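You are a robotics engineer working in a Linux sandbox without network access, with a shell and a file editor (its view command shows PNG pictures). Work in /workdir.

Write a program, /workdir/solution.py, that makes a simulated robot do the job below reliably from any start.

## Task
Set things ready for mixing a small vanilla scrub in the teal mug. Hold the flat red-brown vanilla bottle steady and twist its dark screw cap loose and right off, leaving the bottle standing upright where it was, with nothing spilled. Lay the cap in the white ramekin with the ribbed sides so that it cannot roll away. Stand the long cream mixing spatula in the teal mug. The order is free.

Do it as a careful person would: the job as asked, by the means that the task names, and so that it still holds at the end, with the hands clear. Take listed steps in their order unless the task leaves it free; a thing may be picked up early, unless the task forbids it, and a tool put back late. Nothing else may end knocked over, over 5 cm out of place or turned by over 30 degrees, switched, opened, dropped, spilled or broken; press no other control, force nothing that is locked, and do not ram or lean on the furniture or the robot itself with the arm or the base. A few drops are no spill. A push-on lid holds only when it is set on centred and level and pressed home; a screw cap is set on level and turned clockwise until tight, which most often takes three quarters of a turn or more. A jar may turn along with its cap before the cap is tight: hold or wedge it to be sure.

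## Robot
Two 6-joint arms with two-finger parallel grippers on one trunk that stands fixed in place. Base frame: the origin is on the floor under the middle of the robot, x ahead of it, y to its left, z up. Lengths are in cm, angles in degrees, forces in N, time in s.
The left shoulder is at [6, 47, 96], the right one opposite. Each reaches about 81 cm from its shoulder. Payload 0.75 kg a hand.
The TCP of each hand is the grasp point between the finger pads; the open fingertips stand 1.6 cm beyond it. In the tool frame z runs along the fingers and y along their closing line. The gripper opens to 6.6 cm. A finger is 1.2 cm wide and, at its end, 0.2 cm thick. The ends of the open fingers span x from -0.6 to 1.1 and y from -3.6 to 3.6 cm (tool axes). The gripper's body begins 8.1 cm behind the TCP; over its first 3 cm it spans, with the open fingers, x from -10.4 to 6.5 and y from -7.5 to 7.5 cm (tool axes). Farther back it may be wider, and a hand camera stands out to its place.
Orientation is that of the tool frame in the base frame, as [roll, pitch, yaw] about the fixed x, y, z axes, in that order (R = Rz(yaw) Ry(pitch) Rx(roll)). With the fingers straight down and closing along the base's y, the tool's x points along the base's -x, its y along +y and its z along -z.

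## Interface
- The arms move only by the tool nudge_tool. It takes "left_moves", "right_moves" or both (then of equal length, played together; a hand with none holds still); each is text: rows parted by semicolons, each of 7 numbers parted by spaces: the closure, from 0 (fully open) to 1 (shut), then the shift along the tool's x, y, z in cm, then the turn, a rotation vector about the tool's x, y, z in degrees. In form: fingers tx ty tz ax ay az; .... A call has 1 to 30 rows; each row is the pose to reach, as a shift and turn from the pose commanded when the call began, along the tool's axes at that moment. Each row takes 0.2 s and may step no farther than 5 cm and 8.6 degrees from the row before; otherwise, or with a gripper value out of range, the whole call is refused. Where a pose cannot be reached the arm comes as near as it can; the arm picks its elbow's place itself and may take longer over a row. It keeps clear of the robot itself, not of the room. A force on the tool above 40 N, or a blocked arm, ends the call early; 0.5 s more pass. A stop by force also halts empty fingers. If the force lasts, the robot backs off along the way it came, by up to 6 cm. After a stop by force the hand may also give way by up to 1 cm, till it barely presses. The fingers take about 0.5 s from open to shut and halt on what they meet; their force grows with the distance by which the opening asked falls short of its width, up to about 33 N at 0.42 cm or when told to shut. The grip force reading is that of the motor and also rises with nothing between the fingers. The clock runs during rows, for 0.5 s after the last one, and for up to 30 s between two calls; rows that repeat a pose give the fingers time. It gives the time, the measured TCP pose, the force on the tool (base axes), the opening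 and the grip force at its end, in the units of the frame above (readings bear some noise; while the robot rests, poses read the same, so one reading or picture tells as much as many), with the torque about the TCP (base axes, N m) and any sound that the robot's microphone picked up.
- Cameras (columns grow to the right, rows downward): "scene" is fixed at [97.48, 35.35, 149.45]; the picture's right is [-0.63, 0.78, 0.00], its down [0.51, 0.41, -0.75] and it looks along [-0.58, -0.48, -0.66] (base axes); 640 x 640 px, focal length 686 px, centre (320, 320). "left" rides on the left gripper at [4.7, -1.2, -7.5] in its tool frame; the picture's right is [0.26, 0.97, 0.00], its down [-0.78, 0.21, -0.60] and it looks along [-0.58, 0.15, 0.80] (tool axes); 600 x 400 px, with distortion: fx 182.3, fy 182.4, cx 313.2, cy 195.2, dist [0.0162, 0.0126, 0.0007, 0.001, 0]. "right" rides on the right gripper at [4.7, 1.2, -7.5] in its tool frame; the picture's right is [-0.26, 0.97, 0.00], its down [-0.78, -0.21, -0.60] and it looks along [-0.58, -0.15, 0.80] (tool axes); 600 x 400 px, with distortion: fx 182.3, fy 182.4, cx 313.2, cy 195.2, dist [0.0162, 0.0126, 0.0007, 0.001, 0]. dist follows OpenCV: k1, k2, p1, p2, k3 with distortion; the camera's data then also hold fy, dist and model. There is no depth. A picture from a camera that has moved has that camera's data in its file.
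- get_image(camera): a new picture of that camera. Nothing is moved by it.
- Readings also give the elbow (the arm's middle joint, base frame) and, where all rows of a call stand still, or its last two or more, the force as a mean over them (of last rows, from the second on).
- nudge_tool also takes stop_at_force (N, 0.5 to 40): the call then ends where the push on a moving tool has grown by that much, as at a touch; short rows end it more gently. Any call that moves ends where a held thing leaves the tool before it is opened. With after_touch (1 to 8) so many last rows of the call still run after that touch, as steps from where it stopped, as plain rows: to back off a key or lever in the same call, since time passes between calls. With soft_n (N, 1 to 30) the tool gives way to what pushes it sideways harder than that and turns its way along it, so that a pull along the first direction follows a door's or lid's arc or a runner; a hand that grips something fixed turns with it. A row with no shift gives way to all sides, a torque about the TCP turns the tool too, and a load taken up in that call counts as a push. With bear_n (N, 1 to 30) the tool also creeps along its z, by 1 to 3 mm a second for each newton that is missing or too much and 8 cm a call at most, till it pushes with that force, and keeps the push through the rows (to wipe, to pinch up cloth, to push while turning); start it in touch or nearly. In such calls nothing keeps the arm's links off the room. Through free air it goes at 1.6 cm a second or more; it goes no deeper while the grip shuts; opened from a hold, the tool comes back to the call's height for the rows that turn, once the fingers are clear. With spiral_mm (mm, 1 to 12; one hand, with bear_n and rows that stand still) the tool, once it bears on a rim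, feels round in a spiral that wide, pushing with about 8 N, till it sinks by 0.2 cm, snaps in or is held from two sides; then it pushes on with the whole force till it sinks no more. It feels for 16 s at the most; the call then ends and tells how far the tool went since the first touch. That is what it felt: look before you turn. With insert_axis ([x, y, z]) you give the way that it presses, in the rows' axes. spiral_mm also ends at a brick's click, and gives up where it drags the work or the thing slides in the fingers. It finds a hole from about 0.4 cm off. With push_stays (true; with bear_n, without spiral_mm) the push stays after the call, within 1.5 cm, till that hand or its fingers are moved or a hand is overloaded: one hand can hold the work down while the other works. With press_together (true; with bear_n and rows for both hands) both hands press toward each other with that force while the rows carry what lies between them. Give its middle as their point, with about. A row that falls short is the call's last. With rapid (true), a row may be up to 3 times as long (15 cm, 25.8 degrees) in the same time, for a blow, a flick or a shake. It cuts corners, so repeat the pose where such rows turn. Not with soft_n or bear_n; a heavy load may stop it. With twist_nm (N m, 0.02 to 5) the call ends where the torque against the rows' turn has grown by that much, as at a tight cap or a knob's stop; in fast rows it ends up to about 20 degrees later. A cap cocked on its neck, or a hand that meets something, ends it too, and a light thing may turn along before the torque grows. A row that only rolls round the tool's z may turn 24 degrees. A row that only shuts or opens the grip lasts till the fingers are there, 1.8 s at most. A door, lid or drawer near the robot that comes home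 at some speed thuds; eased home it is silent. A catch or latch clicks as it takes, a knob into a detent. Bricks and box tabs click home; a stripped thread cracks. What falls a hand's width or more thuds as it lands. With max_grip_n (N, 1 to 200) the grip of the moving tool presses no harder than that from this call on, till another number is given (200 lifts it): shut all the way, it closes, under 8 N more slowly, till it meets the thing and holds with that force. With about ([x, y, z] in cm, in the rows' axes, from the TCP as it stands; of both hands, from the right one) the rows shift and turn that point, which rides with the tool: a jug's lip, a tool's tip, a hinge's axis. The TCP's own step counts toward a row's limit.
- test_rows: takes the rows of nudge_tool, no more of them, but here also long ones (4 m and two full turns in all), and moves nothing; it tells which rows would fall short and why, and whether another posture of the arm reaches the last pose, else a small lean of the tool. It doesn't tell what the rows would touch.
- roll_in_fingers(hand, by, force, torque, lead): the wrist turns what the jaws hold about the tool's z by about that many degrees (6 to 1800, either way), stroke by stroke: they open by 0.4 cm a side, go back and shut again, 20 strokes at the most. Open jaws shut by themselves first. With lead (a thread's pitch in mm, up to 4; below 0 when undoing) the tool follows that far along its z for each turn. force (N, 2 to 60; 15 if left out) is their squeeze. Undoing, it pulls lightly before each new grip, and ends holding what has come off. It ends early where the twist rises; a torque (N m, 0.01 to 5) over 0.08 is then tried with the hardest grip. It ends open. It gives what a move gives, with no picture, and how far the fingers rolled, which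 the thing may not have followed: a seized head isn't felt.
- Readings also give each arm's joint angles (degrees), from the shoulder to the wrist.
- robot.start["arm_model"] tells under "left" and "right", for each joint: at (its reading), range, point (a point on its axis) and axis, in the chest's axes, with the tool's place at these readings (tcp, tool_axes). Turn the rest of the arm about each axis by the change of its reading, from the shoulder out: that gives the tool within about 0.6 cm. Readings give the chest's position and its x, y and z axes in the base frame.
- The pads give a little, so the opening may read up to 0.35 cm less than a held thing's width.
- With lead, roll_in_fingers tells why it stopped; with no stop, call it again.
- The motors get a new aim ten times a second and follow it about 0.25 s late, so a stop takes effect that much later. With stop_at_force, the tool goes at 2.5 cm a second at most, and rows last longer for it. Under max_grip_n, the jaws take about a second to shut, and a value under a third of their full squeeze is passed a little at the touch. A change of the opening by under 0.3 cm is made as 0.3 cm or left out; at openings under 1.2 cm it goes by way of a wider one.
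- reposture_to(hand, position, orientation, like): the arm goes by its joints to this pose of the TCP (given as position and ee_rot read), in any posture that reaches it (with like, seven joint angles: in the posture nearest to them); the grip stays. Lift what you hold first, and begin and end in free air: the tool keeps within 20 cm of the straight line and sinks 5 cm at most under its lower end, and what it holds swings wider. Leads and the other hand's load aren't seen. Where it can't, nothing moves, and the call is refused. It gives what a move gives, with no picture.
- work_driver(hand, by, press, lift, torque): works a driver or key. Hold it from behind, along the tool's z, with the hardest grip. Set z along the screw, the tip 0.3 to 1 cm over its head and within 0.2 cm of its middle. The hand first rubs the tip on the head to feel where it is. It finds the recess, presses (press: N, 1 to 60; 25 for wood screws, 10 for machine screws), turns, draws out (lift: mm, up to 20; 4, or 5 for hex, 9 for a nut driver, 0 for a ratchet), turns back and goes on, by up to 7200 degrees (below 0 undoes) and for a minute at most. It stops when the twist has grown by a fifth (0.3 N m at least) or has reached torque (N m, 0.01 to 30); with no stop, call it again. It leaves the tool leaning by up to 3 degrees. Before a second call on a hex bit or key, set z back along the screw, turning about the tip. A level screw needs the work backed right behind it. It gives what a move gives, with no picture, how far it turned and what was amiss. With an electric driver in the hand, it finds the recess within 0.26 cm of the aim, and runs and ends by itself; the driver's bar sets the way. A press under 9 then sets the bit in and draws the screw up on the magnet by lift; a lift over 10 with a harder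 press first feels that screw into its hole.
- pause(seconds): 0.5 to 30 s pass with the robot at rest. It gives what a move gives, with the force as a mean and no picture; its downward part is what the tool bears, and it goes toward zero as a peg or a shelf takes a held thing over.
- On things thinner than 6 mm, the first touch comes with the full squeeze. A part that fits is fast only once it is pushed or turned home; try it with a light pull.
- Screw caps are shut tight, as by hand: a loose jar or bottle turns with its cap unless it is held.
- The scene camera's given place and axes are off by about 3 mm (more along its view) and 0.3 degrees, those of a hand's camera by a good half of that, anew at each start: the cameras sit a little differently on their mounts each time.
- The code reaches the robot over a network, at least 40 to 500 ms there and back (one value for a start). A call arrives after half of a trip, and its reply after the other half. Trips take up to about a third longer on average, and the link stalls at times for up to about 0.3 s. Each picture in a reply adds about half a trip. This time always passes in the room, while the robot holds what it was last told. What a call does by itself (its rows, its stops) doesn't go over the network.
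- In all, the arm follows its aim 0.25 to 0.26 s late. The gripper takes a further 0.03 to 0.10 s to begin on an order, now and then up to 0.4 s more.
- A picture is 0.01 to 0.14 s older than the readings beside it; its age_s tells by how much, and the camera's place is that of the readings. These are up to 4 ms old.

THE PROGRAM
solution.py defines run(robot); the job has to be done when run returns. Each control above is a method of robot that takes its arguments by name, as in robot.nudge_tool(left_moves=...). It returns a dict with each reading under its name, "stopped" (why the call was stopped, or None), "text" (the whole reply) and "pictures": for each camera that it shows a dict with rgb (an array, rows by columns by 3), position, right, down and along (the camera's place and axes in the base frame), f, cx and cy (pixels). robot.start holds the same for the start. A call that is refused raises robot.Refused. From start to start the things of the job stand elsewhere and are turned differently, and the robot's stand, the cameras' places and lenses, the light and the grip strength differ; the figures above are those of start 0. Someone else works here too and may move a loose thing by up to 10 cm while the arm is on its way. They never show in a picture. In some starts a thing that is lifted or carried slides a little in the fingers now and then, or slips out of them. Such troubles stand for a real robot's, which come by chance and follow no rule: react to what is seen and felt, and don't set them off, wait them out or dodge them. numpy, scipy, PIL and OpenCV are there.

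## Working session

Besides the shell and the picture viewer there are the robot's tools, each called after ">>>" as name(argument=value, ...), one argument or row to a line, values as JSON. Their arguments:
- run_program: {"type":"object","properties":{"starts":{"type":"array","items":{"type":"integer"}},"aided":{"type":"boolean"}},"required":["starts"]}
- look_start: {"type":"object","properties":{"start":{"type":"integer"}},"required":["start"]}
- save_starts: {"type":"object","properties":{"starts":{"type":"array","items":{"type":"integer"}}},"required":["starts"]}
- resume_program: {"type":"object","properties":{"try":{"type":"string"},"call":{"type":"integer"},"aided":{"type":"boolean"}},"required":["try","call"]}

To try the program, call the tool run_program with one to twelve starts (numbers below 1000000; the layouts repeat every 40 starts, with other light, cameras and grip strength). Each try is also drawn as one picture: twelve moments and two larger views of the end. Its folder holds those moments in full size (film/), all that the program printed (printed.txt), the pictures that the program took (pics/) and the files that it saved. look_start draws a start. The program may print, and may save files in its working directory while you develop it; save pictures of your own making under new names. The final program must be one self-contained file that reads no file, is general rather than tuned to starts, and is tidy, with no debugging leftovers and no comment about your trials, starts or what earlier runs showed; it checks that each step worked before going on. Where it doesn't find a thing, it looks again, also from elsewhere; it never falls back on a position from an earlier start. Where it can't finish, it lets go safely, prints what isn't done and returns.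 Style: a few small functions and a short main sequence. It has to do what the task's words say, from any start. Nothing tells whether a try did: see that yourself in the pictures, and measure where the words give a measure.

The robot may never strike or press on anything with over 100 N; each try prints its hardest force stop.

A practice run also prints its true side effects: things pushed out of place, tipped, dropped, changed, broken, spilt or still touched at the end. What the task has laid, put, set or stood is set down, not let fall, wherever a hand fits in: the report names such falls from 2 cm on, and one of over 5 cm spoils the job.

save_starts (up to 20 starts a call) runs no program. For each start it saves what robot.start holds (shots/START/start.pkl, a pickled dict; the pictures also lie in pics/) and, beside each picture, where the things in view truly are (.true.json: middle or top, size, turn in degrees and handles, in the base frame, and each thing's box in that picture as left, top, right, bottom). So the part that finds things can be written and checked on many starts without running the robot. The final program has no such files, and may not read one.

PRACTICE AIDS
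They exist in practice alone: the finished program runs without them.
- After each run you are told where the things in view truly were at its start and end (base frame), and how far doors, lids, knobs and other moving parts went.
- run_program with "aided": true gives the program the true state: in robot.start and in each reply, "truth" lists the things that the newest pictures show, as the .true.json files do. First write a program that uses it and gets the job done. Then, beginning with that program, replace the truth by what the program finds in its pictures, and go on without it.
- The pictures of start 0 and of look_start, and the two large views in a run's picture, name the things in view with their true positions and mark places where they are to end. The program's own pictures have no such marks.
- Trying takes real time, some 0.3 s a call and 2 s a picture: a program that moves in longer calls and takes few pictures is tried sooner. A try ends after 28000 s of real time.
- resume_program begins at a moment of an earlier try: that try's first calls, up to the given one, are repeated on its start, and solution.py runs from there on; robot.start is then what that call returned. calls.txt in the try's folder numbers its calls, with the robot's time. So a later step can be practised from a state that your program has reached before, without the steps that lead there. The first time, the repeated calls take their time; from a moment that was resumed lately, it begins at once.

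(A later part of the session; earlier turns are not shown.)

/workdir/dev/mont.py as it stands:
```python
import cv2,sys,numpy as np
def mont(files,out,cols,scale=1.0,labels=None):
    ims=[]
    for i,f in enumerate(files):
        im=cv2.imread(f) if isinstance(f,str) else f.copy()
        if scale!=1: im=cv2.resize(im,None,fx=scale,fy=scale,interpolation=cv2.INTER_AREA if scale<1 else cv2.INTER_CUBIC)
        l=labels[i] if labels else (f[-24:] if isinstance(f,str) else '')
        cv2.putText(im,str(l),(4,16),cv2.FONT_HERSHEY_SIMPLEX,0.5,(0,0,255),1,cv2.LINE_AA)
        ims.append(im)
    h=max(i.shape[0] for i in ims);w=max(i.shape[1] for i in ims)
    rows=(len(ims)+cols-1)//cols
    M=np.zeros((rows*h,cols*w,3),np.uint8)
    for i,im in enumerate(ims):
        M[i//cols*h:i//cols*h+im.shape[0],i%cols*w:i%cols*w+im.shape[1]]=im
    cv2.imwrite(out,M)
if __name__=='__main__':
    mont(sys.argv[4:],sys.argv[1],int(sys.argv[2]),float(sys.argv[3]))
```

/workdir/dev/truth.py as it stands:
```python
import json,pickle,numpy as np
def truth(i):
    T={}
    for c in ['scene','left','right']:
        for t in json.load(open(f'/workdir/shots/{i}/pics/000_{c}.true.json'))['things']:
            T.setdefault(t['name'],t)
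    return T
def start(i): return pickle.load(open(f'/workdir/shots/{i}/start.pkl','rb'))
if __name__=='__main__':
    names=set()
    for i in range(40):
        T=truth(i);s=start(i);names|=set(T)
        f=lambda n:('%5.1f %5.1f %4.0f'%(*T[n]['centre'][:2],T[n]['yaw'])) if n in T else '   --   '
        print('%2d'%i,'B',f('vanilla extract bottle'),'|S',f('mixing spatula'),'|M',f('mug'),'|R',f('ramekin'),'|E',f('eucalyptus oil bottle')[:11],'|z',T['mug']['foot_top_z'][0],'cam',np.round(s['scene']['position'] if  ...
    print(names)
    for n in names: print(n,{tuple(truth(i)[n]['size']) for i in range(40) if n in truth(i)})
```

```bash
cd /workdir && cat src/d_map.py src/e_bench.py
```

```text
# ---------------------------------------------------------------- the table and what else stands on it

GRID = np.moveaxis(np.mgrid[20:80:1., -55:50:1., TABLE:TABLE + 1][..., 0], 0, -1)


def gaps(things, points, filled=False, leeway=0):
    """Distance from each of some points to the nearest bulk of some things, plus each thing's leeway."""
    long, wide, radius, height, hollow = np.array([SHAPES[thing.shape].bulk for thing in things]).T[..., None]
    places, axes = np.array([thing.pose.p for thing in things]), np.array([thing.pose.R for thing in things])
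    x, y, z = np.moveaxis((np.reshape(points, (-1, 3)) - places[:, None]) @ axes, -1, 0)
    across = np.hypot(np.maximum(abs(x) - long, 0), np.maximum(abs(y) - wide, 0)) - radius
    across = across if filled else np.where(hollow, abs(across + .2) - .2, across)
    above = abs(z - height / 2) - height / 2
    distance = np.hypot(np.maximum(across, 0), np.maximum(above, 0)) + np.minimum(np.maximum(across, above), 0)
    return (distance + np.reshape(leeway, (-1, 1))).min(0).reshape(np.shape(points)[:-1])


def bulk_balls(shape, pose):
    """A thing's bulk as balls."""
    long, _, radius, height, _ = SHAPES[shape].bulk
    rise = max(height / 2 - radius, 0)
    xs, zs = (np.linspace(-half, half, int(half + 1.5)) for half in (long, rise))
    centres = pose.place([(x, 0, z + height / 2) for x in xs for z in zs])
    return np.c_[centres, np.full(len(centres), radius)]


def table_votes(views, things):
    """For each cell of the grid, how many cameras see it on the smooth, pale surface round the things."""
    near = GRID[gaps(things, GRID) < 6]
    bare = {}
    for view in views:
        colour = cv2.GaussianBlur(view.rgb, (0, 0), 1.2) / view.white
        light = colour.mean(2).clip(.05)
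        plain = (light > .45) & (np.ptp(colour, axis=2) < .12 * light) & (np.hypot(*np.gradient(np.log(light))) < .015)
        patches, _ = ndimage.label(ndimage.binary_opening(plain & (view.hidden == 0), iterations=3))
        sizes = np.bincount(view.pick(patches, view.project(near)))[1:]
        table = np.isin(patches, 1 + np.flatnonzero(sizes > .08 * len(near)))
        bare[view.name] = bare.get(view.name, False) | (view.pick(table, view.project(GRID)) > 0)
    return sum(bare.values())


def depth_inside(cells):
    """For each cell of the grid, how far it lies inside the convex hull of some cells."""
    hull = np.zeros(cells.shape, np.uint8)
    cv2.fillConvexPoly(hull, cv2.convexHull(np.argwhere(cells)[:, ::-1]), 1)
    return ndimage.distance_transform_edt(hull)


def likeness(views, shape, cells):
    """For some cells of the grid, how well all views back a round shape that stands there."""
    backed, seen = np.zeros((2, *cells.shape))
    for view, (i, j) in itertools.product(views, np.unique(np.argwhere(cells) // 5 * 5, axis=0)):
        block = np.s_[i:i + 5, j:j + 5]
        thing = Thing(shape, on_table(*GRID[i + 2, j + 2, :2]))
        if view.pick(view.rgb[..., 0], view.project(thing.pose.p + 3 * UP), -1) >= 0:
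            points, normals = outline(view, thing, 40)
            pixels = view.project(points + GRID[block][..., None, :])
            backed[block] += edge_score(view, thing, pixels, normals, 3)
            seen[block] += (view.pick(view.hidden, pixels, 1) == 0).mean(-1)
    return cells * backed / (seen + .5)


def find_clutter(views, things, cells):
    """The small bottles and jars that stand about."""
    found = []
    for shape, least in (("vial", .45), ("jar", .72)):
        scores = likeness([view.without(things + found) for view in views], shape, cells)
        for i, j in sorted(np.argwhere(scores > least), key=lambda cell: -scores[tuple(cell)]):
            if gaps(things + found, GRID[i, j], True) > SHAPES[shape].bulk[2]:
                block = np.s_[max(i - 1, 0):i + 2, max(j - 1, 0):j + 2]
                found.append(Thing(shape, on_table(*np.average(GRID[block], (0, 1), np.exp(12 * scores[block]))[:2])))
    return found


def handle_of(mug, views):
    """The mug's handle: on the side where the views show teal beside the mug."""
    bow = np.array([(5.5, 0, 2.6), (6.9, 0, 4), (7.2, 0, 5.5), (6.9, 0, 7), (5.5, 0, 8)])
    yaws = np.arange(0, 360, 5)
    bows, scores = mug.pose.p + np.array([bow @ rz(yaw).T for yaw in yaws]), 0
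    for view in views:
        teal = (view.cues["teal"].clip(0, 1.5) - .6) * (view.without([mug]).hidden == 0)
        scores = scores + view.pick(teal, view.project(bows)).sum(1)
    turn = rz(yaws[scores.argmax()])
    return Thing("handle", Pose(mug.pose.p + 5.7 * turn[:, 0], turn))


# ---------------------------------------------------------------- things in the fingers and in their vessels

def cream_cover(view, parts, poses):
    """For each pose of some parts: how many pixels of their shadow are cream, less those that clearly are not."""
    cream = cv2.dilate((view.cues["cream"] / 2 - .6).clip(0, 1), np.ones((4, 4)))
    smooth = cv2.GaussianBlur(view.rgb, (0, 0), 1)
    unclear = ((smooth / view.white).max(2) < .3) | (smooth.min(2) > 245)
    worth = (cream - (1 - cream) * np.where(unclear, .1, .7)).astype(np.float32)
    return np.array([worth[view.shadow(*map(pose.place, parts)) > 0].sum() for pose in poses])


def hanging(views, spatula, tool):
    """The new pose of the held spatula, if it has clearly swung about the fingertips or slid through them."""
    pinch = spatula.pose.inverse().place(tool.back(-1.4).p)[0] * np.eye(3)[0]
    changes = np.array([(0, 0), *itertools.product(range(-90, 91, 6), (-3, -1.5, 0, 1.5, 3, 4.5))])
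    poses = [spatula.pose @ Pose(pinch + ry(swing) @ ([slide, 0, 0] - pinch), ry(swing)) for swing, slide in changes]
    tips = np.array([pose.place([8.7, 0, 0]) for pose in poses])
    covers = [cream_cover(view, SPATULA, poses) for view in views]
    scores = sum(cover / (max(cover.max(), 0) + 1000) for cover in covers) - abs(changes) @ [.001, .03]
    best = np.where(tool.inverse().place(tips)[:, 2] > -8, scores, -9).argmax()
    note('hanging', changes[best], '%.2f' % (scores[best] - scores[0]), *[np.array([c[k] for c in covers]).round() for k in (0, best)])
    return poses[best] if scores[best] > scores[0] + .3 and np.linalg.norm(tips[best] - tips[0]) > 2 else None


def foot_height(view, bottle):
    """How far above its supposed place the dark bottle's foot is, seen from low down against the pale table."""
    points, heights = outline(view, bottle)[0], np.arange(-.8, 3, .05)
    line = bottle.pose.place(points[points[:, 2] < .1].mean(0) + heights[:, None] * UP)
    pale = -view.pick(view.cues["dark"], view.project(line))
    return heights[np.argmax(pale < (pale[0] + pale.min()) / 2)]


def spatula_in(view, mug):
    """Tell if a view shows the spatula's handle standing out of the mug."""
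    view, scores = view.without([mug]), [0]
    for heading, lean in itertools.product(range(0, 360, 8), (15, 22, 30, 38)):
        axes = rz(heading) @ ry(90 + lean)
        rim = mug.pose.p + rz(heading) @ [3.4, 0, 9.6]
        end = Thing("end", Pose(rim - (8.5 / axes[2, 0] + 8.7) * axes[:, 0], axes))
        points, normals = outline(view, end, 30)
        pixels = view.project(end.pose.place(points))
        if len(pixels) and np.ptp(pixels, axis=0).max() > 25:
            scores.append(edge_score(view, end, pixels, normals, 3))
    note('spatula_in', view.name, max(scores))
    return max(scores) > .58


def cap_in(view, ramekin):
    """Tell if a view shows a patch of the cap's size in the ramekin that is redder than the rest."""
    inside = view.shadow(ramekin.pose.place(drum(3.7, 4.4))) > view.hidden
    size = int(view.focal[0] / np.linalg.norm(ramekin.pose.p - view.camera.p)) + 1
    if inside.sum() < 8 * size ** 2:
        return False
    red, green, _ = np.moveaxis(np.log(cv2.GaussianBlur(view.rgb, (0, 0), 1.5) / view.white + .01), 2, 0)
    redder = (red - green - np.median((red - green)[inside])) * inside
    patches = cv2.erode(redder, cv2.getStructuringElement(cv2.MORPH_ELLIPSE, (size, size)))
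    note('cap_in', view.name, patches.max())
    return patches.max() > .04
# ---------------------------------------------------------------- what is known of the work place

TABLE_TOP = Thing("table", on_table(0, 0, 0, -40))
STAND = Thing("stand", on_table(-12, 0))
AHEAD = np.array([48, 0, TABLE])
REST = np.array([32.0, -8, 98, 0, 90, 0])
VESSELS = {"spatula": "mug", "cap": "ramekin"}
SETTLED = np.array([.1, .1, 0, 0, 0, 1])
LIKELY, PLAIN = .67, .8


class Bench:
    """The two arms, the things of the job and all that is in their way."""

    def __init__(self, robot):
        self.robot = robot
        self.arms = {side: Arm(robot, side) for side in SIDE}
        self.arms["left"].partner, self.arms["right"].partner = self.arms["right"], self.arms["left"]
        self.shapes = {"mug": "mug", "bottle": "capped bottle", "ramekin": "ramekin", "spatula": "spatula"}
        self.things, self.clutter, self.stowed, self.tried = {}, [], set(), set()
        self.handle = self.depth = self.home = self.last_grasp = None
        self.facing, self.unscrewed = np.zeros(3), 0
        self.daring, self.setbacks, self.surveyed = 0, collections.Counter(), False

    def no_way(self, purpose):
        """The trouble of a plan that fails; later plans may pass a little closer by things."""
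        self.daring += .15
        return Trouble(f"no way to {purpose}")

    def cap_is_off(self):
        self.shapes.update(bottle="bottle", cap="cap")
        self.things["bottle"].shape = "bottle"

    def forget(self, *things):
        if "bottle" in self.things:
            self.facing = self.things["bottle"].pose.R[:, 0]
        self.things = {name: thing for name, thing in self.things.items() if thing not in things}

    def free_arms(self):
        return [arm for arm in self.arms.values() if arm.closure < 1]

    def carrying(self, thing):
        return next((arm for arm in self.arms.values() if arm.load is thing), None)

    def standing(self):
        """The things of the job that are on the table."""
        return [thing for thing in self.things.values() if not self.carrying(thing)]

    def obstacles(self):
        things = [*self.standing(), *self.clutter, self.handle, STAND, TABLE_TOP]
        if "spatula" in self.stowed and "mug" in self.things:
            things.append(Thing("any lean", self.things["mug"].pose.moved(11.5 * UP)))
        return [thing for thing in things if thing]

    def round_about(self, thing):
        return [other for other in self.obstacles() if other not in (thing, TABLE_TOP)]

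    def picture(self, camera):
        view = View(camera, self.robot.get_image(camera=camera)["pictures"][camera])
        for arm in self.arms.values():
            if arm.side == camera:
                view.camera = arm.tool() @ forward(arm.side, arm.q)[0].inverse() @ view.camera
                view.hide_fingers(arm.tool(), arm.opening)
            else:
                view.hide_balls(arm.balls())
        return view

    def uncovered(self, view, thing):
        """A view with all that may stand in front of a thing, or be taken for it, hidden."""
        others = [*self.things.values(), *self.clutter]
        far = np.linalg.norm(thing.pose.p - view.camera.p)
        return view.without([other for other in others if other is not thing and (
            thing.shape == "spatula" or np.linalg.norm(other.pose.p - view.camera.p) < far)])

    def look(self, arm, target=None):
        """Find the hand among the things by its camera; a target has to be seen where it is thought to be."""
        view, things = self.picture(arm.side), self.standing()
        before = arm.error, arm.doubt, [thing.pose for thing in things]
        slacks = [SETTLED * (3 if thing is target else 1) for thing in things]
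        arm.calibrate(view, things, slacks)
        view.camera = arm.tool() @ arm.mount
        note('look', arm.side, arm.error, target and target.pose.p)
        if target and missing(self.uncovered(view, target), target):
            arm.error, arm.doubt, poses = before
            for thing, pose in zip(things, poses):
                thing.pose = pose
            raise Trouble(f"the {target.shape} is no longer where it was")
        return view

    def check(self):
        """Make sure by the scene camera that no standing thing has been moved; gives those that it sees."""
        view, confirmed = self.picture("scene"), []
        for thing in self.standing():
            clear, twin = self.uncovered(view, thing), replace(thing)
            align(clear, [twin], [STANDING])
            seen, backed = backing(clear, twin)
            note('check', thing.shape, '%.2f %.2f' % (seen, backed), twin.pose.p - thing.pose.p)
            if seen > .4:
                if backed < .5 or np.linalg.norm(twin.pose.p - thing.pose.p) > 1.2:
                    raise Trouble(f"the {thing.shape} is no longer where it was")
                confirmed.append(thing)
        return confirmed

    def unknown(self):
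        return [name for name in self.shapes if name not in self.things and name not in self.stowed]

    def in_vessel(self, views, name):
        """Tell if a thing that has been carried toward its vessel is seen in it."""
        vessel, shown = self.things.get(VESSELS.get(name)), spatula_in if name == "spatula" else cap_in
        return name in self.tried and vessel and any(shown(self.uncovered(view, vessel), vessel) for view in views)

    def find(self, views):
        """Look for the things whose place is not known, on the table and in their vessels.

        In one view, a thing beside its vessel may seem to be in it. The bottle looks the same from both sides.
        """
        for name in self.unknown():
            others = list(self.things.values()) + ([self.handle, *self.clutter] if name == "cap" else [])
            thing, backed = locate(views, self.shapes[name], others)
            note('find', name, len(views), backed, thing and thing.pose.p)
            if len(views) > 1 and backed < PLAIN and self.in_vessel(views, name):
                self.stowed.add(name)
            elif backed > (LIKELY if len(views) > 1 else PLAIN):
                if name == "bottle" and self.facing @ thing.pose.R[:, 0] < 0:
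                    thing.pose = thing.pose.moved(0, 180 * UP)
                self.things[name] = thing

    def tour(self, point, spread=1):
        """Views of a place from each free hand in turn; the arms move on only as more views are asked for.

        An arm that moves may uncover a missing thing to the scene camera.
        """
        for arm in self.free_arms():
            for shift in np.array([(-4, 0, 0), (4, 9, 0), (4, -9, 0)]):
                self.travel(arm, vantage(arm, point + spread * shift))
                if self.unknown():
                    self.find([self.picture("scene")])
                yield self.look(arm)
            yield self.picture("scene")
            self.rest()

    def survey(self, spread):
        """Find the things, the clutter and the table's edge with the scene camera and the free hands' cameras."""
        self.rest()
        self.forget(*self.standing())
        views = [self.picture("scene")]
        self.find(views)
        places = [thing.pose.p for thing in self.standing()] + [AHEAD for _ in self.unknown()]
        views += self.tour(np.mean(places, 0), spread)
        doubtful = [t for t in self.standing() if support([self.uncovered(view, t) for view in views], t) < PLAIN]
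        note('doubtful', [t.shape for t in doubtful])
        self.forget(*doubtful)
        self.find(views)
        if self.unknown():
            raise Trouble(f"cannot find the {' or the '.join(self.unknown())}")
        self.handle, things = handle_of(self.things["mug"], views), self.standing()
        if len(self.free_arms()) == 2:
            votes = table_votes(views, things)
            self.depth = depth_inside(votes >= 2)
            self.clutter = find_clutter(views, things + [self.handle], depth_inside(votes >= 1) > 2)
        self.surveyed = True

    def rooms(self, arm, path, opening=None, load=None, leeway=(), gone=None):
        """The least gap round an arm in each posture of a path.

        A load is (shape, pose in the tool). It and the fingers have a leeway toward some things.
        A thing that is gone does not count.
        """
        balls = arm.balls(path, opening).reshape(len(path), -1, 4)
        hand, body = balls[:, :FINGER_BALLS], balls[:, FINGER_BALLS:]
        if load:
            hand = np.concatenate([hand, [bulk_balls(load[0], arm.tool(q) @ load[1]) for q in path]], 1)
        things, partner = [thing for thing in self.obstacles() if thing is not gone], arm.partner.balls()
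        leeway = [dict(leeway).get(thing, 0) for thing in things]
        return np.min([(gaps(things, body[..., :3]) - body[..., 3]).min(1),
                       (gaps(things, hand[..., :3], leeway=leeway) - hand[..., 3]).min(1),
                       [apart(own, partner) for own in balls]], 0) + self.daring

    def travel(self, arm, goal):
        """Swing an arm to a posture by the clearest of some ways."""
        load = arm.load and (arm.load.shape, arm.grasp.pose.inverse())
        least = min(*self.rooms(arm, [arm.q], load=load), 0) - .3
        rises = [np.array([0, rise, 0, 0, 0, 0]) for rise in (0, 10, 20, 35)]
        starts = [arm.q] + (arm.line_to(arm.tool().back(5), 9) or [])
        best = np.inf, None
        for detour, start, first, second in itertools.product(([], [REST]), starts, rises, rises):
            way = [start, start - first, *detour, goal - second, goal]
            legs = [(a, b) for a, b in zip([arm.q] + way, way) if abs(b - a).max() > .5]
            path = [q for a, b in legs for q in np.linspace(a, b, int(abs(b - a) @ [.4, .4, .3, .1, .15, .1]) + 2)]
            cost = .1 * len(path) + len(legs)
            if path and cost < best[0]:
                room = self.rooms(arm, path, load=load)
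                cost += 10 * np.exp(-room).sum() if room.min() > least else np.inf
            if cost < best[0]:
                best = cost, legs
        if best[1] is None:
            raise Trouble(f"the {arm.side} arm has no clear way")
        arm.swing([q for _, q in best[1]])

    def rest(self):
        for arm in self.arms.values():
            if not arm.steadies() and abs(arm.q - REST).max() > 3:
                self.travel(arm, REST)


def vantage(arm, point):
    """A posture high over the table in which the hand points at a place."""
    away = (point - shoulder(arm.side)) * [1, 1, 0]
    for short in range(4, 60, 2):
        where = point - short * away / np.linalg.norm(away) + 30 * UP
        found = arm.postures(Pose(where, aim(bearing(away), np.degrees(np.arctan2(short, 30)))), REST)
        if found and found[0][2] > 40:
            return found[0]
    raise Trouble("no posture to look from")
```

>>> run_program(
  starts=[200,201,202,203,204,205,206,207,208,209,210,211],
)

```text
start 200: the program ran to its end; ended at 312 s after 188 calls; force stops 0; side effects: none; picture: runs/036_start200/film.png
truly, at the start (base frame, cm): vanilla extract bottle middle [51.0, -3.7, 81.1], turned 7.0 degrees; vanilla cap middle [51.0, -3.7, 85.8], turned 7.0 degrees; table ramekin top [39.0, 10.3, 76.8], turned 83.0 degrees; mixing spatula middle [49.3, 17.5, 76.2], turned 132.0 degrees; mug middle [67.6, -21.6, 80.7], turned -40.0 degrees; ramekin middle [39.0, 10.3, 78.3], turned 83.0 degrees; lid middle [55.9, 24.0, 83.4], turned -25.0 degrees; eucalyptus oil bottle middle [55.9, 24.0, 80.0], turned -25.0 degrees
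truly, at the end (base frame, cm): vanilla extract bottle middle [51.1, -4.2, 81.1], turned 7.0 degrees; vanilla cap middle [39.6, 11.1, 77.5], turned 11.0 degrees; table ramekin top [38.9, 10.2, 76.8], turned 83.0 degrees; mixing spatula middle [64.3, -20.3, 83.8], turned -1.0 degrees; mug middle [67.6, -21.6, 80.7], turned -40.0 degrees; lid middle [55.9, 24.0, 83.4], turned -25.0 degrees; ramekin middle [38.9, 10.2, 78.3], turned 83.0 degrees; eucalyptus oil bottle middle [55.9, 24.0, 80.0], turned -25.0 degrees; gift jar lid middle [64.7, 31.5, 81.1], turned -5.0 degrees; small gift jar middle [64.7, 31.5, 78.8], turned -5.0 degrees
Done: the cap is in the ramekin.
Done: the spatula is in the mug.

start 201: the program ran to its end; ended at 318 s after 178 calls; force stops 0; side effects: none; picture: runs/036_start201/film.png
truly, at the start (base frame, cm): vanilla extract bottle middle [45.2, 3.2, 81.1], turned -81.0 degrees; vanilla cap middle [45.2, 3.2, 85.8], turned -81.0 degrees; table ramekin top [34.5, 13.2, 76.8], turned -156.0 degrees; mixing spatula middle [47.5, 18.1, 76.2], turned 132.0 degrees; mug middle [50.5, -9.1, 80.7], turned 164.0 degrees; lid middle [48.8, 24.1, 83.4], turned -25.0 degrees; ramekin middle [34.5, 13.2, 78.3], turned -156.0 degrees; eucalyptus oil bottle middle [48.8, 24.1, 80.0], turned -25.0 degrees; gift jar lid middle [60.5, 18.1, 81.1], turned -45.0 degrees; gift jar lid middle [57.6, 31.5, 81.1], turned -5.0 degrees
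truly, at the end (base frame, cm): vanilla extract bottle middle [45.3, 3.0, 81.1], turned -80.0 degrees; vanilla cap middle [35.2, 14.4, 77.5], turned -106.0 degrees; table ramekin top [34.4, 13.0, 76.8], turned -156.0 degrees; mixing spatula middle [54.1, -10.0, 83.9], turned 170.0 degrees; mug middle [50.5, -9.1, 80.7], turned 164.0 degrees; lid middle [48.8, 24.1, 83.4], turned -25.0 degrees; eucalyptus oil bottle middle [48.8, 24.1, 80.0], turned -25.0 degrees; ramekin middle [34.4, 13.0, 78.3], turned -156.0 degrees; gift jar lid middle [57.6, 31.5, 81.1], turned -5.0 degrees; small gift jar middle [57.6, 31.5, 78.8], turned -5.0 degrees; gift jar lid middle [60.5, 18.1, 81.1], turned -45.0 degrees; small gift jar middle [60.5, 18.1, 78.8], turned -45.0 degrees
truly, parts that move: dial turns from 0 (shut) to 355 (open) degrees: 0 at the start, 0 to 0 on the way, 0 at the end
Done: the cap is in the ramekin.
Done: the spatula is in the mug.

start 202: the program ran to its end; ended at 447 s after 247 calls; force stops 0; side effects: none; picture: runs/036_start202/film.png
truly, at the start (base frame, cm): vanilla extract bottle middle [50.8, 7.9, 81.1], turned -131.0 degrees; vanilla cap middle [50.8, 7.9, 85.8], turned -131.0 degrees; table ramekin top [30.0, 13.0, 76.8], turned -4.0 degrees; mixing spatula middle [50.6, 19.3, 76.2], turned 149.0 degrees; mug middle [51.4, -6.1, 80.7], turned 17.0 degrees; ramekin middle [30.0, 13.0, 78.3], turned -4.0 degrees; lid middle [48.8, 31.1, 83.4], turned -25.0 degrees; eucalyptus oil bottle middle [48.8, 31.1, 80.0], turned -25.0 degrees; gift jar lid middle [60.4, 25.1, 81.1], turned -45.0 degrees; small gift jar middle [60.4, 25.1, 78.8], turned -45.0 degrees; gift jar lid middle [57.6, 38.6, 81.1], turned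 -5.0 degrees
truly, at the end (base frame, cm): vanilla extract bottle middle [51.2, 8.3, 81.1], turned -131.0 degrees; vanilla cap middle [30.2, 12.6, 77.5], turned -125.0 degrees; table ramekin top [30.0, 13.0, 76.8], turned -4.0 degrees; mixing spatula middle [51.6, -7.1, 83.9], turned 162.0 degrees; mug middle [51.4, -6.1, 80.7], turned 17.0 degrees; lid middle [48.8, 31.1, 83.4], turned -25.0 degrees; eucalyptus oil bottle middle [48.8, 31.1, 80.0], turned -25.0 degrees; ramekin middle [30.0, 13.0, 78.3], turned -4.0 degrees; gift jar lid middle [57.6, 38.6, 81.1], turned -5.0 degrees; gift jar lid middle [60.4, 25.1, 81.1], turned -45.0 degrees; small gift jar middle [57.6, 38.6, 78.8], turned -5.0 degrees; small gift jar middle [60.4, 25.1, 78.8], turned -45.0 degrees
Trouble: the spatula is no longer where it was
Done: the cap is in the ramekin.
Done: the spatula is in the mug.

start 203: the program ran to its end; ended at 272 s after 157 calls; force stops 0; side effects: none; picture: runs/036_start203/film.png
truly, at the start (base frame, cm): vanilla extract bottle middle [44.1, 9.8, 81.1], turned -178.0 degrees; vanilla cap middle [44.1, 9.8, 85.8], turned -178.0 degrees; table ramekin top [31.5, 15.6, 76.8], turned 128.0 degrees; mixing spatula middle [58.3, 17.2, 76.2], turned 131.0 degrees; mug middle [61.8, -6.6, 80.7], turned -2.0 degrees; lid middle [48.8, 31.1, 83.4], turned -25.0 degrees; ramekin middle [31.5, 15.6, 78.3], turned 128.0 degrees; eucalyptus oil bottle middle [48.8, 31.1, 80.0], turned -25.0 degrees; gift jar lid middle [60.4, 25.1, 81.1], turned -45.0 degrees; gift jar lid middle [57.6, 38.6, 81.1], turned -5.0 degrees; small gift jar middle [60.4, 25.1, 78.8], turned -45.0 degrees; small gift jar middle [57.6, 38.6, 78.8],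 turned -5.0 degrees; lid middle [71.8, 20.2, 83.4], turned -60.0 degrees
truly, at the end (base frame, cm): vanilla extract bottle middle [44.1, 10.1, 81.1], turned -179.0 degrees; vanilla cap middle [32.2, 16.1, 77.5], turned 137.0 degrees; table ramekin top [31.5, 15.6, 76.8], turned 128.0 degrees; mixing spatula middle [61.5, -7.9, 83.9], turned 139.0 degrees; mug middle [61.8, -6.6, 80.7], turned -2.0 degrees; lid middle [48.8, 31.1, 83.4], turned -25.0 degrees; eucalyptus oil bottle middle [48.8, 31.1, 80.0], turned -25.0 degrees; ramekin middle [31.5, 15.6, 78.3], turned 128.0 degrees; gift jar lid middle [57.6, 38.6, 81.1], turned -5.0 degrees; gift jar lid middle [60.4, 25.1, 81.1], turned -45.0 degrees; small gift jar middle [57.6, 38.6, 78.8], turned -5.0 degrees; small gift jar middle [60.4, 25.1, 78.8], turned -45.0 degrees
Done: the cap is in the ramekin.
Done: the spatula is in the mug.

start 204: the program ran to its end; ended at 497 s after 248 calls; force stops 0; side effects: none; picture: runs/036_start204/film.png
truly, at the start (base frame, cm): vanilla extract bottle middle [58.7, 13.9, 81.1], turned -105.0 degrees; vanilla cap middle [58.7, 13.9, 85.8], turned -105.0 degrees; table ramekin top [38.3, 7.4, 76.8], turned -160.0 degrees; mixing spatula middle [48.8, 23.2, 76.2], turned -143.0 degrees; mug middle [61.9, -7.0, 80.7], turned 88.0 degrees; lid middle [48.8, 31.1, 83.4], turned -25.0 degrees; ramekin middle [38.3, 7.4, 78.3], turned -160.0 degrees; eucalyptus oil bottle middle [48.8, 31.1, 80.0], turned -25.0 degrees; gift jar lid middle [60.5, 25.1, 81.1], turned -45.0 degrees; gift jar lid middle [57.6, 38.5, 81.1], turned -5.0 degrees; small gift jar middle [60.5, 25.1, 78.8], turned -45.0 degrees; small gift jar middle [57.6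, 38.5, 78.8], turned -5.0 degrees
truly, at the end (base frame, cm): vanilla extract bottle middle [58.9, 13.9, 81.1], turned -105.0 degrees; vanilla cap middle [37.3, 8.3, 77.5], turned -82.0 degrees; table ramekin top [38.3, 7.4, 76.8], turned -160.0 degrees; mixing spatula middle [60.4, -7.5, 83.9], turned -41.0 degrees; mug middle [61.9, -7.1, 80.7], turned 88.0 degrees; lid middle [48.8, 31.1, 83.4], turned -25.0 degrees; eucalyptus oil bottle middle [48.8, 31.1, 80.0], turned -25.0 degrees; gift jar lid middle [57.6, 38.5, 81.1], turned -5.0 degrees; ramekin middle [38.3, 7.4, 78.3], turned -160.0 degrees; gift jar lid middle [60.5, 25.1, 81.1], turned -45.0 degrees; small gift jar middle [57.6, 38.5, 78.8], turned -5.0 degrees; small gift jar middle [60.5, 25.1, 78.8], turned -45.0 degrees
truly, parts that move: dial turns from 0 (shut) to 355 (open) degrees: 0 at the start, 0 to 0 on the way, 0 at the end
Done: the cap is in the ramekin.
Done: the spatula is in the mug.

start 205: the simulator could not run this start; take another

start 206: the simulator could not run this start; take another

start 207: the program ran to its end; ended at 426 s after 244 calls; force stops 0; side effects: none; picture: runs/036_start207/film.png
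truly, at the start (base frame, cm): vanilla extract bottle middle [45.1, 5.5, 81.1], turned -92.0 degrees; vanilla cap middle [45.1, 5.5, 85.8], turned -92.0 degrees; table ramekin top [35.3, -0.1, 76.8], turned -166.0 degrees; mixing spatula middle [51.8, 14.0, 76.2], turned 140.0 degrees; mug middle [59.2, -8.5, 80.7], turned 45.0 degrees; lid middle [48.8, 24.0, 83.4], turned -25.0 degrees; eucalyptus oil bottle middle [48.8, 24.0, 80.0], turned -25.0 degrees; gift jar lid middle [57.6, 31.5, 81.1], turned -5.0 degrees; gift jar lid middle [60.5, 18.0, 81.1], turned -45.0 degrees; small gift jar middle [57.6, 31.5, 78.8], turned -5.0 degrees; ramekin middle [35.3, -0.1, 78.3], turned -166.0 degrees; small gift jar middle [60.5, 18.0, 78.8], turned -45.0 degrees; dial middle [67.2, 42.4, 80.8], turned to 0.0 degrees (shut 0.0, open 355.0); lid middle [71.8, 13.1, 83.4], turned -60.0 degrees; kitchen timer middle [67.2, 42.4, 77.7], turned -20.0 degrees; white sugar tub lid middle [76.4, 30.4, 83.2], turned -51.0 degrees
truly, at the end (base frame, cm): vanilla extract bottle middle [45.4, 5.6, 81.1], turned -92.0 degrees; vanilla cap middle [35.1, 0.5, 77.5], turned -90.0 degrees; mixing spatula middle [56.2, -8.9, 83.8], turned -20.0 degrees; mug middle [59.2, -8.5, 80.7], turned 45.0 degrees; lid middle [48.8, 24.0, 83.4], turned -25.0 degrees; eucalyptus oil bottle middle [48.8, 24.0, 80.0], turned -25.0 degrees; gift jar lid middle [60.5, 18.0, 81.1], turned -45.0 degrees; small gift jar middle [60.5, 18.0, 78.8], turned -45.0 degrees; ramekin middle [35.2, -0.1, 78.3], turned -167.0 degrees
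truly, parts that move: dial turns from 0 (shut) to 355 (open) degrees: 0 at the start, 0 to 0 on the way, 0 at the end
Done: the cap is in the ramekin.
Done: the spatula is in the mug.

start 208: the simulator could not run this start; take another

start 209: the simulator could not run this start; take another

start 210: the program ran to its end; ended at 343 s after 200 calls; force stops 0; side effects: none; picture: runs/036_start210/film.png
truly, at the start (base frame, cm): vanilla extract bottle middle [46.8, -27.0, 81.1], turned 90.0 degrees; vanilla cap middle [46.8, -27.0, 85.8], turned 90.0 degrees; table ramekin top [34.2, -15.2, 76.8], turned -156.0 degrees; mixing spatula middle [53.7, -20.0, 76.2], turned 0.0 degrees; mug middle [46.5, -42.0, 80.7], turned 34.0 degrees; ramekin middle [34.2, -15.2, 78.3], turned -156.0 degrees
truly, at the end (base frame, cm): vanilla extract bottle middle [46.9, -27.2, 81.1], turned 91.0 degrees; vanilla cap middle [35.1, -15.6, 77.5], turned -179.0 degrees; table ramekin top [34.2, -15.2, 76.8], turned -156.0 degrees; mixing spatula middle [44.9, -40.9, 83.9], turned -80.0 degrees; mug middle [46.5, -42.0, 80.7], turned 34.0 degrees; ramekin middle [34.2, -15.2, 78.3], turned -156.0 degrees; lid middle [56.5, -12.5, 83.4], turned -70.0 degrees; gift jar lid middle [60.5, -25.2, 81.1], turned -90.0 degrees; lid middle [65.0, -36.5, 83.4], turned -105.0 degrees; small gift jar middle [60.5, -25.2, 78.8], turned -90.0 degrees; eucalyptus oil bottle middle [56.5, -12.5, 80.0], turned -70.0 degrees; tea tree oil bottle middle [65.0, -36.5, 80.0], turned -105.0 degrees; lid middle [68.5, -43.5, 83.4], turned -80.0 degrees
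truly, parts that move: dial turns from 0 (shut) to 355 (open) degrees: 0 at the start, 0 to 0 on the way, 0 at the end
Done: the cap is in the ramekin.
Done: the spatula is in the mug.

start 211: the program ran to its end; ended at 499 s after 231 calls; force stops 1, the hardest at 63 N; side effects: none; picture: runs/036_start211/film.png
truly, at the start (base frame, cm): vanilla extract bottle middle [46.1, 9.4, 81.1], turned -151.0 degrees; vanilla cap middle [46.1, 9.4, 85.8], turned -151.0 degrees; table ramekin top [25.9, 19.7, 76.8], turned -132.0 degrees; mixing spatula middle [48.8, 15.0, 76.2], turned 0.0 degrees; mug middle [37.7, -5.0, 80.7], turned 9.0 degrees; lid middle [60.0, -1.5, 83.4], turned -105.0 degrees; lid middle [51.5, 22.5, 83.4], turned -70.0 degrees; ramekin middle [25.9, 19.7, 78.3], turned -132.0 degrees; gift jar lid middle [55.5, 10.0, 81.1], turned -90.0 degrees; lid middle [63.5, -8.5, 83.4], turned -80.0 degrees; tea tree oil bottle middle [60.0, -1.5, 80.0], turned -105.0 degrees; eucalyptus oil bottle middle [51.5, 22.5, 80.0], turned -70.0 degrees; small gift jar middle [55.5, 10.0, 78.8], turned -90.0 degrees; lavender oil bottle middle [63.5, -8.5, 80.0], turned -80.0 degrees; metal screw band middle [58.5, -25.2, 76.8], turned -60.0 degrees; flat metal lid middle [58.5, -25.2, 76.1], turned -76.0 degrees
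truly, at the end (base frame, cm): vanilla extract bottle middle [46.1, 9.5, 81.1], turned -151.0 degrees; vanilla cap middle [26.3, 20.6, 77.5], turned -47.0 degrees; table ramekin top [25.9, 19.7, 76.8], turned -132.0 degrees; mixing spatula middle [37.7, -6.2, 83.9], turned 148.0 degrees; mug middle [37.7, -5.0, 80.7], turned 9.0 degrees; ramekin middle [25.9, 19.7, 78.3], turned -132.0 degrees; honey bottle middle [61.6, -35.9, 78.8], turned -66.0 degrees; gift jar lid middle [55.5, 10.0, 81.1], turned -90.0 degrees; metal screw band middle [58.5, -25.2, 76.8], turned -60.0 degrees; gift jar lid middle [63.0, 21.5, 81.1], turned -50.0 degrees; flat metal lid middle [58.5, -25.2, 76.1], turned -76.0 degrees; quilted glass jar middle [61.1, -44.9, 81.1], turned -90.0 degrees; small gift jar middle [55.5, 10.0, 78.8], turned -90.0 degrees; small gift jar middle [63.0, 21.5, 78.8], turned -50.0 degrees; lid middle [63.5, -8.5, 83.4], turned -80.0 degrees
truly, parts that move: dial turns from 0 (shut) to 355 (open) degrees: 0 at the start, 0 to 0 on the way, 0 at the end; honey flip lid turns from 0 (shut) to 165 (open) degrees: 0 at the start, 0 to 0 on the way, 0 at the end
Trouble: the right arm was stopped: stopped in row 4 (right hand): the held thing left the tool; the commanded pose is now the measured one
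Done: the cap is in the ramekin.
Done: the spatula is in the mug.
```

```bash
cd /workdir; ls -d runs/036*; for s in 205 206 208 209; do echo == $s; ls -la runs/036_start$s 2>&1 | head; tail -3 runs/036_start$s/calls.txt 2>/dev/null; cat runs/036_start$s/printed.txt 2>/dev/null; done; free -g; nproc; df -h /workdir | tail -1; du -sh runs
```

```text
runs/036_start200
runs/036_start201
runs/036_start202
runs/036_start203
runs/036_start204
runs/036_start205
runs/036_start206
runs/036_start207
runs/036_start208
runs/036_start209
runs/036_start210
runs/036_start211
== 205
total 96
drwxr-xr-x   4 agent agent  4096 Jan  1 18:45 .
drwxr-xr-x 162 agent agent  4096 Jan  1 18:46 ..
drwxr-xr-x   2 agent agent  4096 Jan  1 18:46 .link
drwxr-xr-x   2 agent agent  4096 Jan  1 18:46 pics
-rw-r--r--   1 agent agent     0 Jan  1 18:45 printed.txt
-rw-r--r--   1 agent agent 80670 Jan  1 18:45 solution.py
== 206
total 96
drwxr-xr-x   4 agent agent  4096 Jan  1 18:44 .
drwxr-xr-x 162 agent agent  4096 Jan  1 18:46 ..
drwxr-xr-x   2 agent agent  4096 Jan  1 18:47 .link
drwxr-xr-x   2 agent agent  4096 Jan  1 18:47 pics
-rw-r--r--   1 agent agent     0 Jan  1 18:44 printed.txt
-rw-r--r--   1 agent agent 80670 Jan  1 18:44 solution.py
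== 208
total 96
drwxr-xr-x   4 agent agent  4096 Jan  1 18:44 .
drwxr-xr-x 162 agent agent  4096 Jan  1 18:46 ..
drwxr-xr-x   2 agent agent  4096 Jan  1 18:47 .link
drwxr-xr-x   2 agent agent  4096 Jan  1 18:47 pics
-rw-r--r--   1 agent agent     0 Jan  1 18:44 printed.txt
-rw-r--r--   1 agent agent 80670 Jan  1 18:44 solution.py
== 209
total 96
drwxr-xr-x   4 agent agent  4096 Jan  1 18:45 .
drwxr-xr-x 162 agent agent  4096 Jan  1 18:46 ..
drwxr-xr-x   2 agent agent  4096 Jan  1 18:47 .link
drwxr-xr-x   2 agent agent  4096 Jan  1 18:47 pics
-rw-r--r--   1 agent agent     0 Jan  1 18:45 printed.txt
-rw-r--r--   1 agent agent 80670 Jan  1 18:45 solution.py
               total        used        free      shared  buff/cache   available
Mem:               3           0           3           0           0           3
Swap:              0           0           0
2
/dev/vda        252G  3.2G   78G   4% /
1.6G	runs
```

View /workdir/runs/036_start211/film.png

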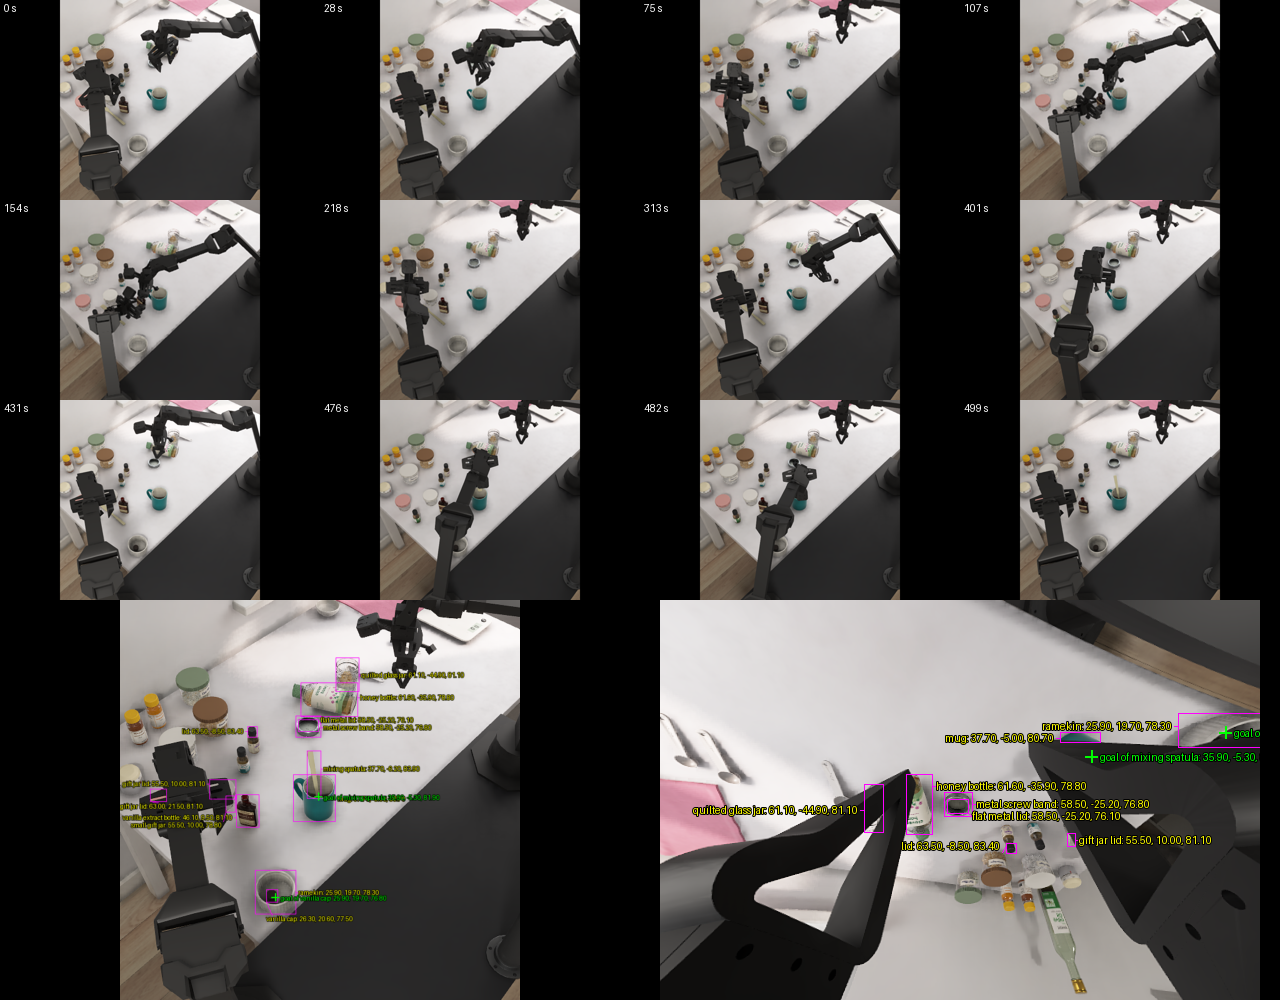

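```bash
cd /workdir && cat dev/lib.py dev/snap.py dev/replay.py; ls runs/036_start211 runs/036_start211/pics | head -30; ls shots | head -50 | tr '\n' ' '; cat runs/036_start211/calls.txt | awk '{print $1,$2,$4}' | sed -n '85,175p' | tr '\n' ';'
```

```text
import glob,sys,pickle,json,time
for f in sorted(glob.glob('/workdir/src/[a-y]_*.py')): exec(compile(open(f).read(),f,'exec'))
sys.path.insert(0,'/workdir/dev')
from truth import truth,start
from mont import mont
np.set_printoptions(precision=2,suppress=True,linewidth=200)
def q6(o,h): return np.delete(o[h+'_joint angles'],2)
def true_things(T):
    if isinstance(T,list): T={t['name']:t for t in T}
    D={}
    for k,n,sh in [('bottle','vanilla extract bottle','capped bottle'),('mug','mug','mug'),('ramekin','ramekin','ramekin'),('spatula','mixing spatula','spatula')]:
        if n not in T: continue
        t=T[n];c=np.array(t['centre'][:2])
        if k=='mug': c=c-1.87*rz(t['yaw'])[:2,0]
        D[k]=Thing(sh,on_table(*c,t['yaw']))
    return D
def read_pose(o,h): return Pose(np.array(o[h+'_position']),Rotation.from_euler('xyz',o[h+'_ee_rot'],degrees=True).as_matrix())
def mkview(o,name):
    v=View(name,o['pictures'][name])
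    for h in SIDE:
        if h==name: v.hide_fingers(read_pose(o,h),o[h+'_grip_width'])
        else: v.hide_balls(arm_balls(h,*forward(h,q6(o,h)),o[h+'_grip_width']))
    return v
def draw(v,things,scale=1,mask=True):
    im=cv2.resize(v.rgb[...,::-1].astype(np.uint8),None,fx=scale,fy=scale,interpolation=cv2.INTER_CUBIC)
    if mask:
        cs,_=cv2.findContours(cv2.resize(v.hidden,None,fx=scale,fy=scale),cv2.RETR_LIST,cv2.CHAIN_APPROX_SIMPLE);cv2.drawContours(im,cs,-1,(255,100,0),1)
    for t in things:
        P,N=outline(v,t,90)
        for u in v.project(t.pose.place(P)): cv2.circle(im,tuple(int(x) for x in np.rint((u+.5)*scale-.5)),0 if scale<2 else 1,(0,0,255),-1)
    return im
def note(*a): print(*a,flush=True)
def true_clutter(i):
    T=truth(i);e=T['eucalyptus oil bottle'];a=e['yaw']+70;o=np.array([*e['centre'][:2],0])
    tf=lambda x,y:(o+rz(a)@[x-51.5,y-12.5,0])[:2]
    C=[Thing(s,on_table(*tf(x,y))) for s,x,y in[('vial',51.5,12.5),('jar',55.5,0),('jar',63,11.5),('vial',60,-11.5),('vial',63.5,-18.5),('jar',75.5,-2.6)]]
    L=(GRID-o)@rz(a)+[51.5,12.5,0]
    return C,np.minimum(L[...,0]-20.5,20-L[...,1]).clip(0)
class R0:
    def __init__(s,st): s.start=st
def true_bench(i):
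    b=Bench(R0(start(i)));b.things=true_things(truth(i));b.clutter,b.depth=true_clutter(i);m=b.things['mug'].pose
    b.handle=Thing('handle',Pose(m.p+5.7*m.R[:,0],m.R))
    for a in b.arms.values(): a.q=REST.copy()
    return b
SHAPES['capped']=SHAPES['capped bottle']
from lib import *
import lib,functools
@functools.lru_cache(2)
def run_data(r):
    rn=glob.glob('/workdir/runs/'+r.replace('_','_start',1) if 'start' not in r else '/workdir/runs/'+r)[0]
    return pickle.load(open(rn+'/log.pkl','rb')),pickle.load(open(rn+'/snaps.pkl','rb'))
def runs(*pre): return [p.split('/')[-1] for x in pre for p in sorted(glob.glob('/workdir/runs/'+x+'*'))]
def bench_at(r,k):
    L,S=run_data(r);k0=max(j for j in S if j<=k);s=S[k0];b=Bench(R0(L[0][2]));T=lambda t:t and Thing(t[0],Pose(t[1],t[2]))
    b.things={n:T(t) for n,t in s['things'].items()};b.stowed=set(s['stowed']);b.clutter=[T(t) for t in s['clutter']]
    b.handle,b.depth,b.shapes,b.tried=T(s['handle']),s['depth'],dict(s['shapes']),set(s['tried'])
    for h,a in b.arms.items():
        d=s['arms'][h];a.error,a.doubt,a.q,a.opening,a.closure,a.command=(d[n] for n in('error','doubt','q','opening','closure','command'))
        a.load=b.things.get(d['load']);a.grasp=d['grasp'] and Grasp(Pose(*d['grasp'][:2]),*d['grasp'][2:],0)
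    class R:
        j=k0
        def get_image(s,camera):
            while not(L[s.j][0]=='get_image' and L[s.j][1]['camera']==camera): s.j+=1
            return L[s.j][2]
    b.robot=R();return b,s
def truth_at(r,k):
    L,S=run_data(r)
    return {t['name']:t for t in next(o['truth'] for n,_,o in L[k::-1] if 'truth' in o)}
"""Replay a recorded run's calls through stubs: gives a Bench-like state at image calls (arm errors from the notes)."""
from lib import *
import re
def load(rn):
    rn=sorted(glob.glob('/workdir/runs/'+rn+'*'))[0]
    return pickle.load(open(rn+'/log.pkl','rb')),open(rn+'/notes.txt').read().splitlines()
def state(L,N,k):
    b=Bench(R0(L[0][2]))
    for line in N:
        m=re.match(r'\[(\d+)\] look (\w+) \S+ \S+ \S+ \[(.*?)\]',line)
        if m and int(m[1])<=k: b.arms[m[2]].error=np.array(m[3].split(),float)
    o=next(o for n,kw,o in L[k::-1] if 'left_joint angles' in o)
    for a in b.arms.values(): a.read(o)
    return b
def view(b,L,k):
    class R:
        def get_image(s,camera): return L[k][2]
    b.robot=R();return b.picture(L[k][1]['camera'])
runs/036_start211:
calls.txt
film
film.png
pics
printed.txt
solution.py

runs/036_start211/pics:
000_left.json
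000_left.png
000_right.json
000_right.png
000_scene.json
000_scene.png
006_scene.json
006_scene.png
010_left.json
010_left.png
013_left.json
013_left.png
017_left.json
017_left.png
018_scene.json
018_scene.png
024_right.json
024_right.png
027_right.json
027_right.png
031_right.json
0 1 10 11 12 13 14 15 16 17 18 19 2 20 21 22 23 24 25 26 27 28 29 3 30 31 32 33 34 35 36 37 38 39 4 5 6 7 8 9 85 172.0 nudge_tool;86 173.5 nudge_tool;87 174.6 nudge_tool;88 177.2 nudge_tool;89 179.1 nudge_tool;90 182.1 nudge_tool;91 183.5 nudge_tool;92 186.0 nudge_tool;93 186.3 get_image;94 188.3 nudge_tool;95 188.5 get_image;96 190.7 nudge_tool;97 195.6 nudge_tool;98 196.8 reposture_to;99 198.5 nudge_tool;100 202.5 nudge_tool;101 204.0 nudge_tool;102 205.5 nudge_tool;103 206.8 nudge_tool;104 208.3 nudge_tool;105 209.5 nudge_tool;106 210.6 nudge_tool;107 212.6 nudge_tool;108 216.8 nudge_tool;109 218.2 reposture_to;110 222.2 nudge_tool;111 223.2 reposture_to;112 253.8 nudge_tool;113 255.1 reposture_to;114 256.6 nudge_tool;115 258.1 nudge_tool;116 259.4 nudge_tool;117 260.6 nudge_tool;118 261.7 nudge_tool;119 262.6 nudge_tool;120 264.6 nudge_tool;121 268.9 nudge_tool;122 270.0 reposture_to;123 300.9 nudge_tool;124 304.9 nudge_tool;125 306.3 reposture_to;126 312.1 nudge_tool;127 313.1 reposture_to;128 313.3 get_image;129 313.9 get_image;130 315.7 nudge_tool;131 316.1 get_image;132 317.9 nudge_tool;133 319.1 nudge_tool;134 319.3 get_image;135 321.3 nudge_tool;136 322.9 nudge_tool;137 325.9 nudge_tool;138 362.6 nudge_tool;139 364.8 nudge_tool;140 366.2 reposture_to;141 369.2 nudge_tool;142 370.1 reposture_to;143 370.4 get_image;144 370.7 get_image;145 372.2 nudge_tool;146 373.3 nudge_tool;147 373.6 get_image;148 373.9 get_image;149 376.3 nudge_tool;150 376.6 get_image;151 377.0 get_image;152 379.6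 nudge_tool;153 380.6 nudge_tool;154 381.7 nudge_tool;155 382.8 nudge_tool;156 384.1 nudge_tool;157 386.0 nudge_tool;158 387.2 nudge_tool;159 392.4 nudge_tool;160 393.3 reposture_to;161 393.6 get_image;162 399.6 nudge_tool;163 400.5 reposture_to;164 400.8 get_image;165 401.3 get_image;166 404.2 nudge_tool;167 405.1 reposture_to;168 405.4 get_image;169 405.9 get_image;170 409.1 nudge_tool;171 410.1 reposture_to;172 410.3 get_image;173 410.8 get_image;174 411.5 get_image;175 416.2 nudge_tool;
```

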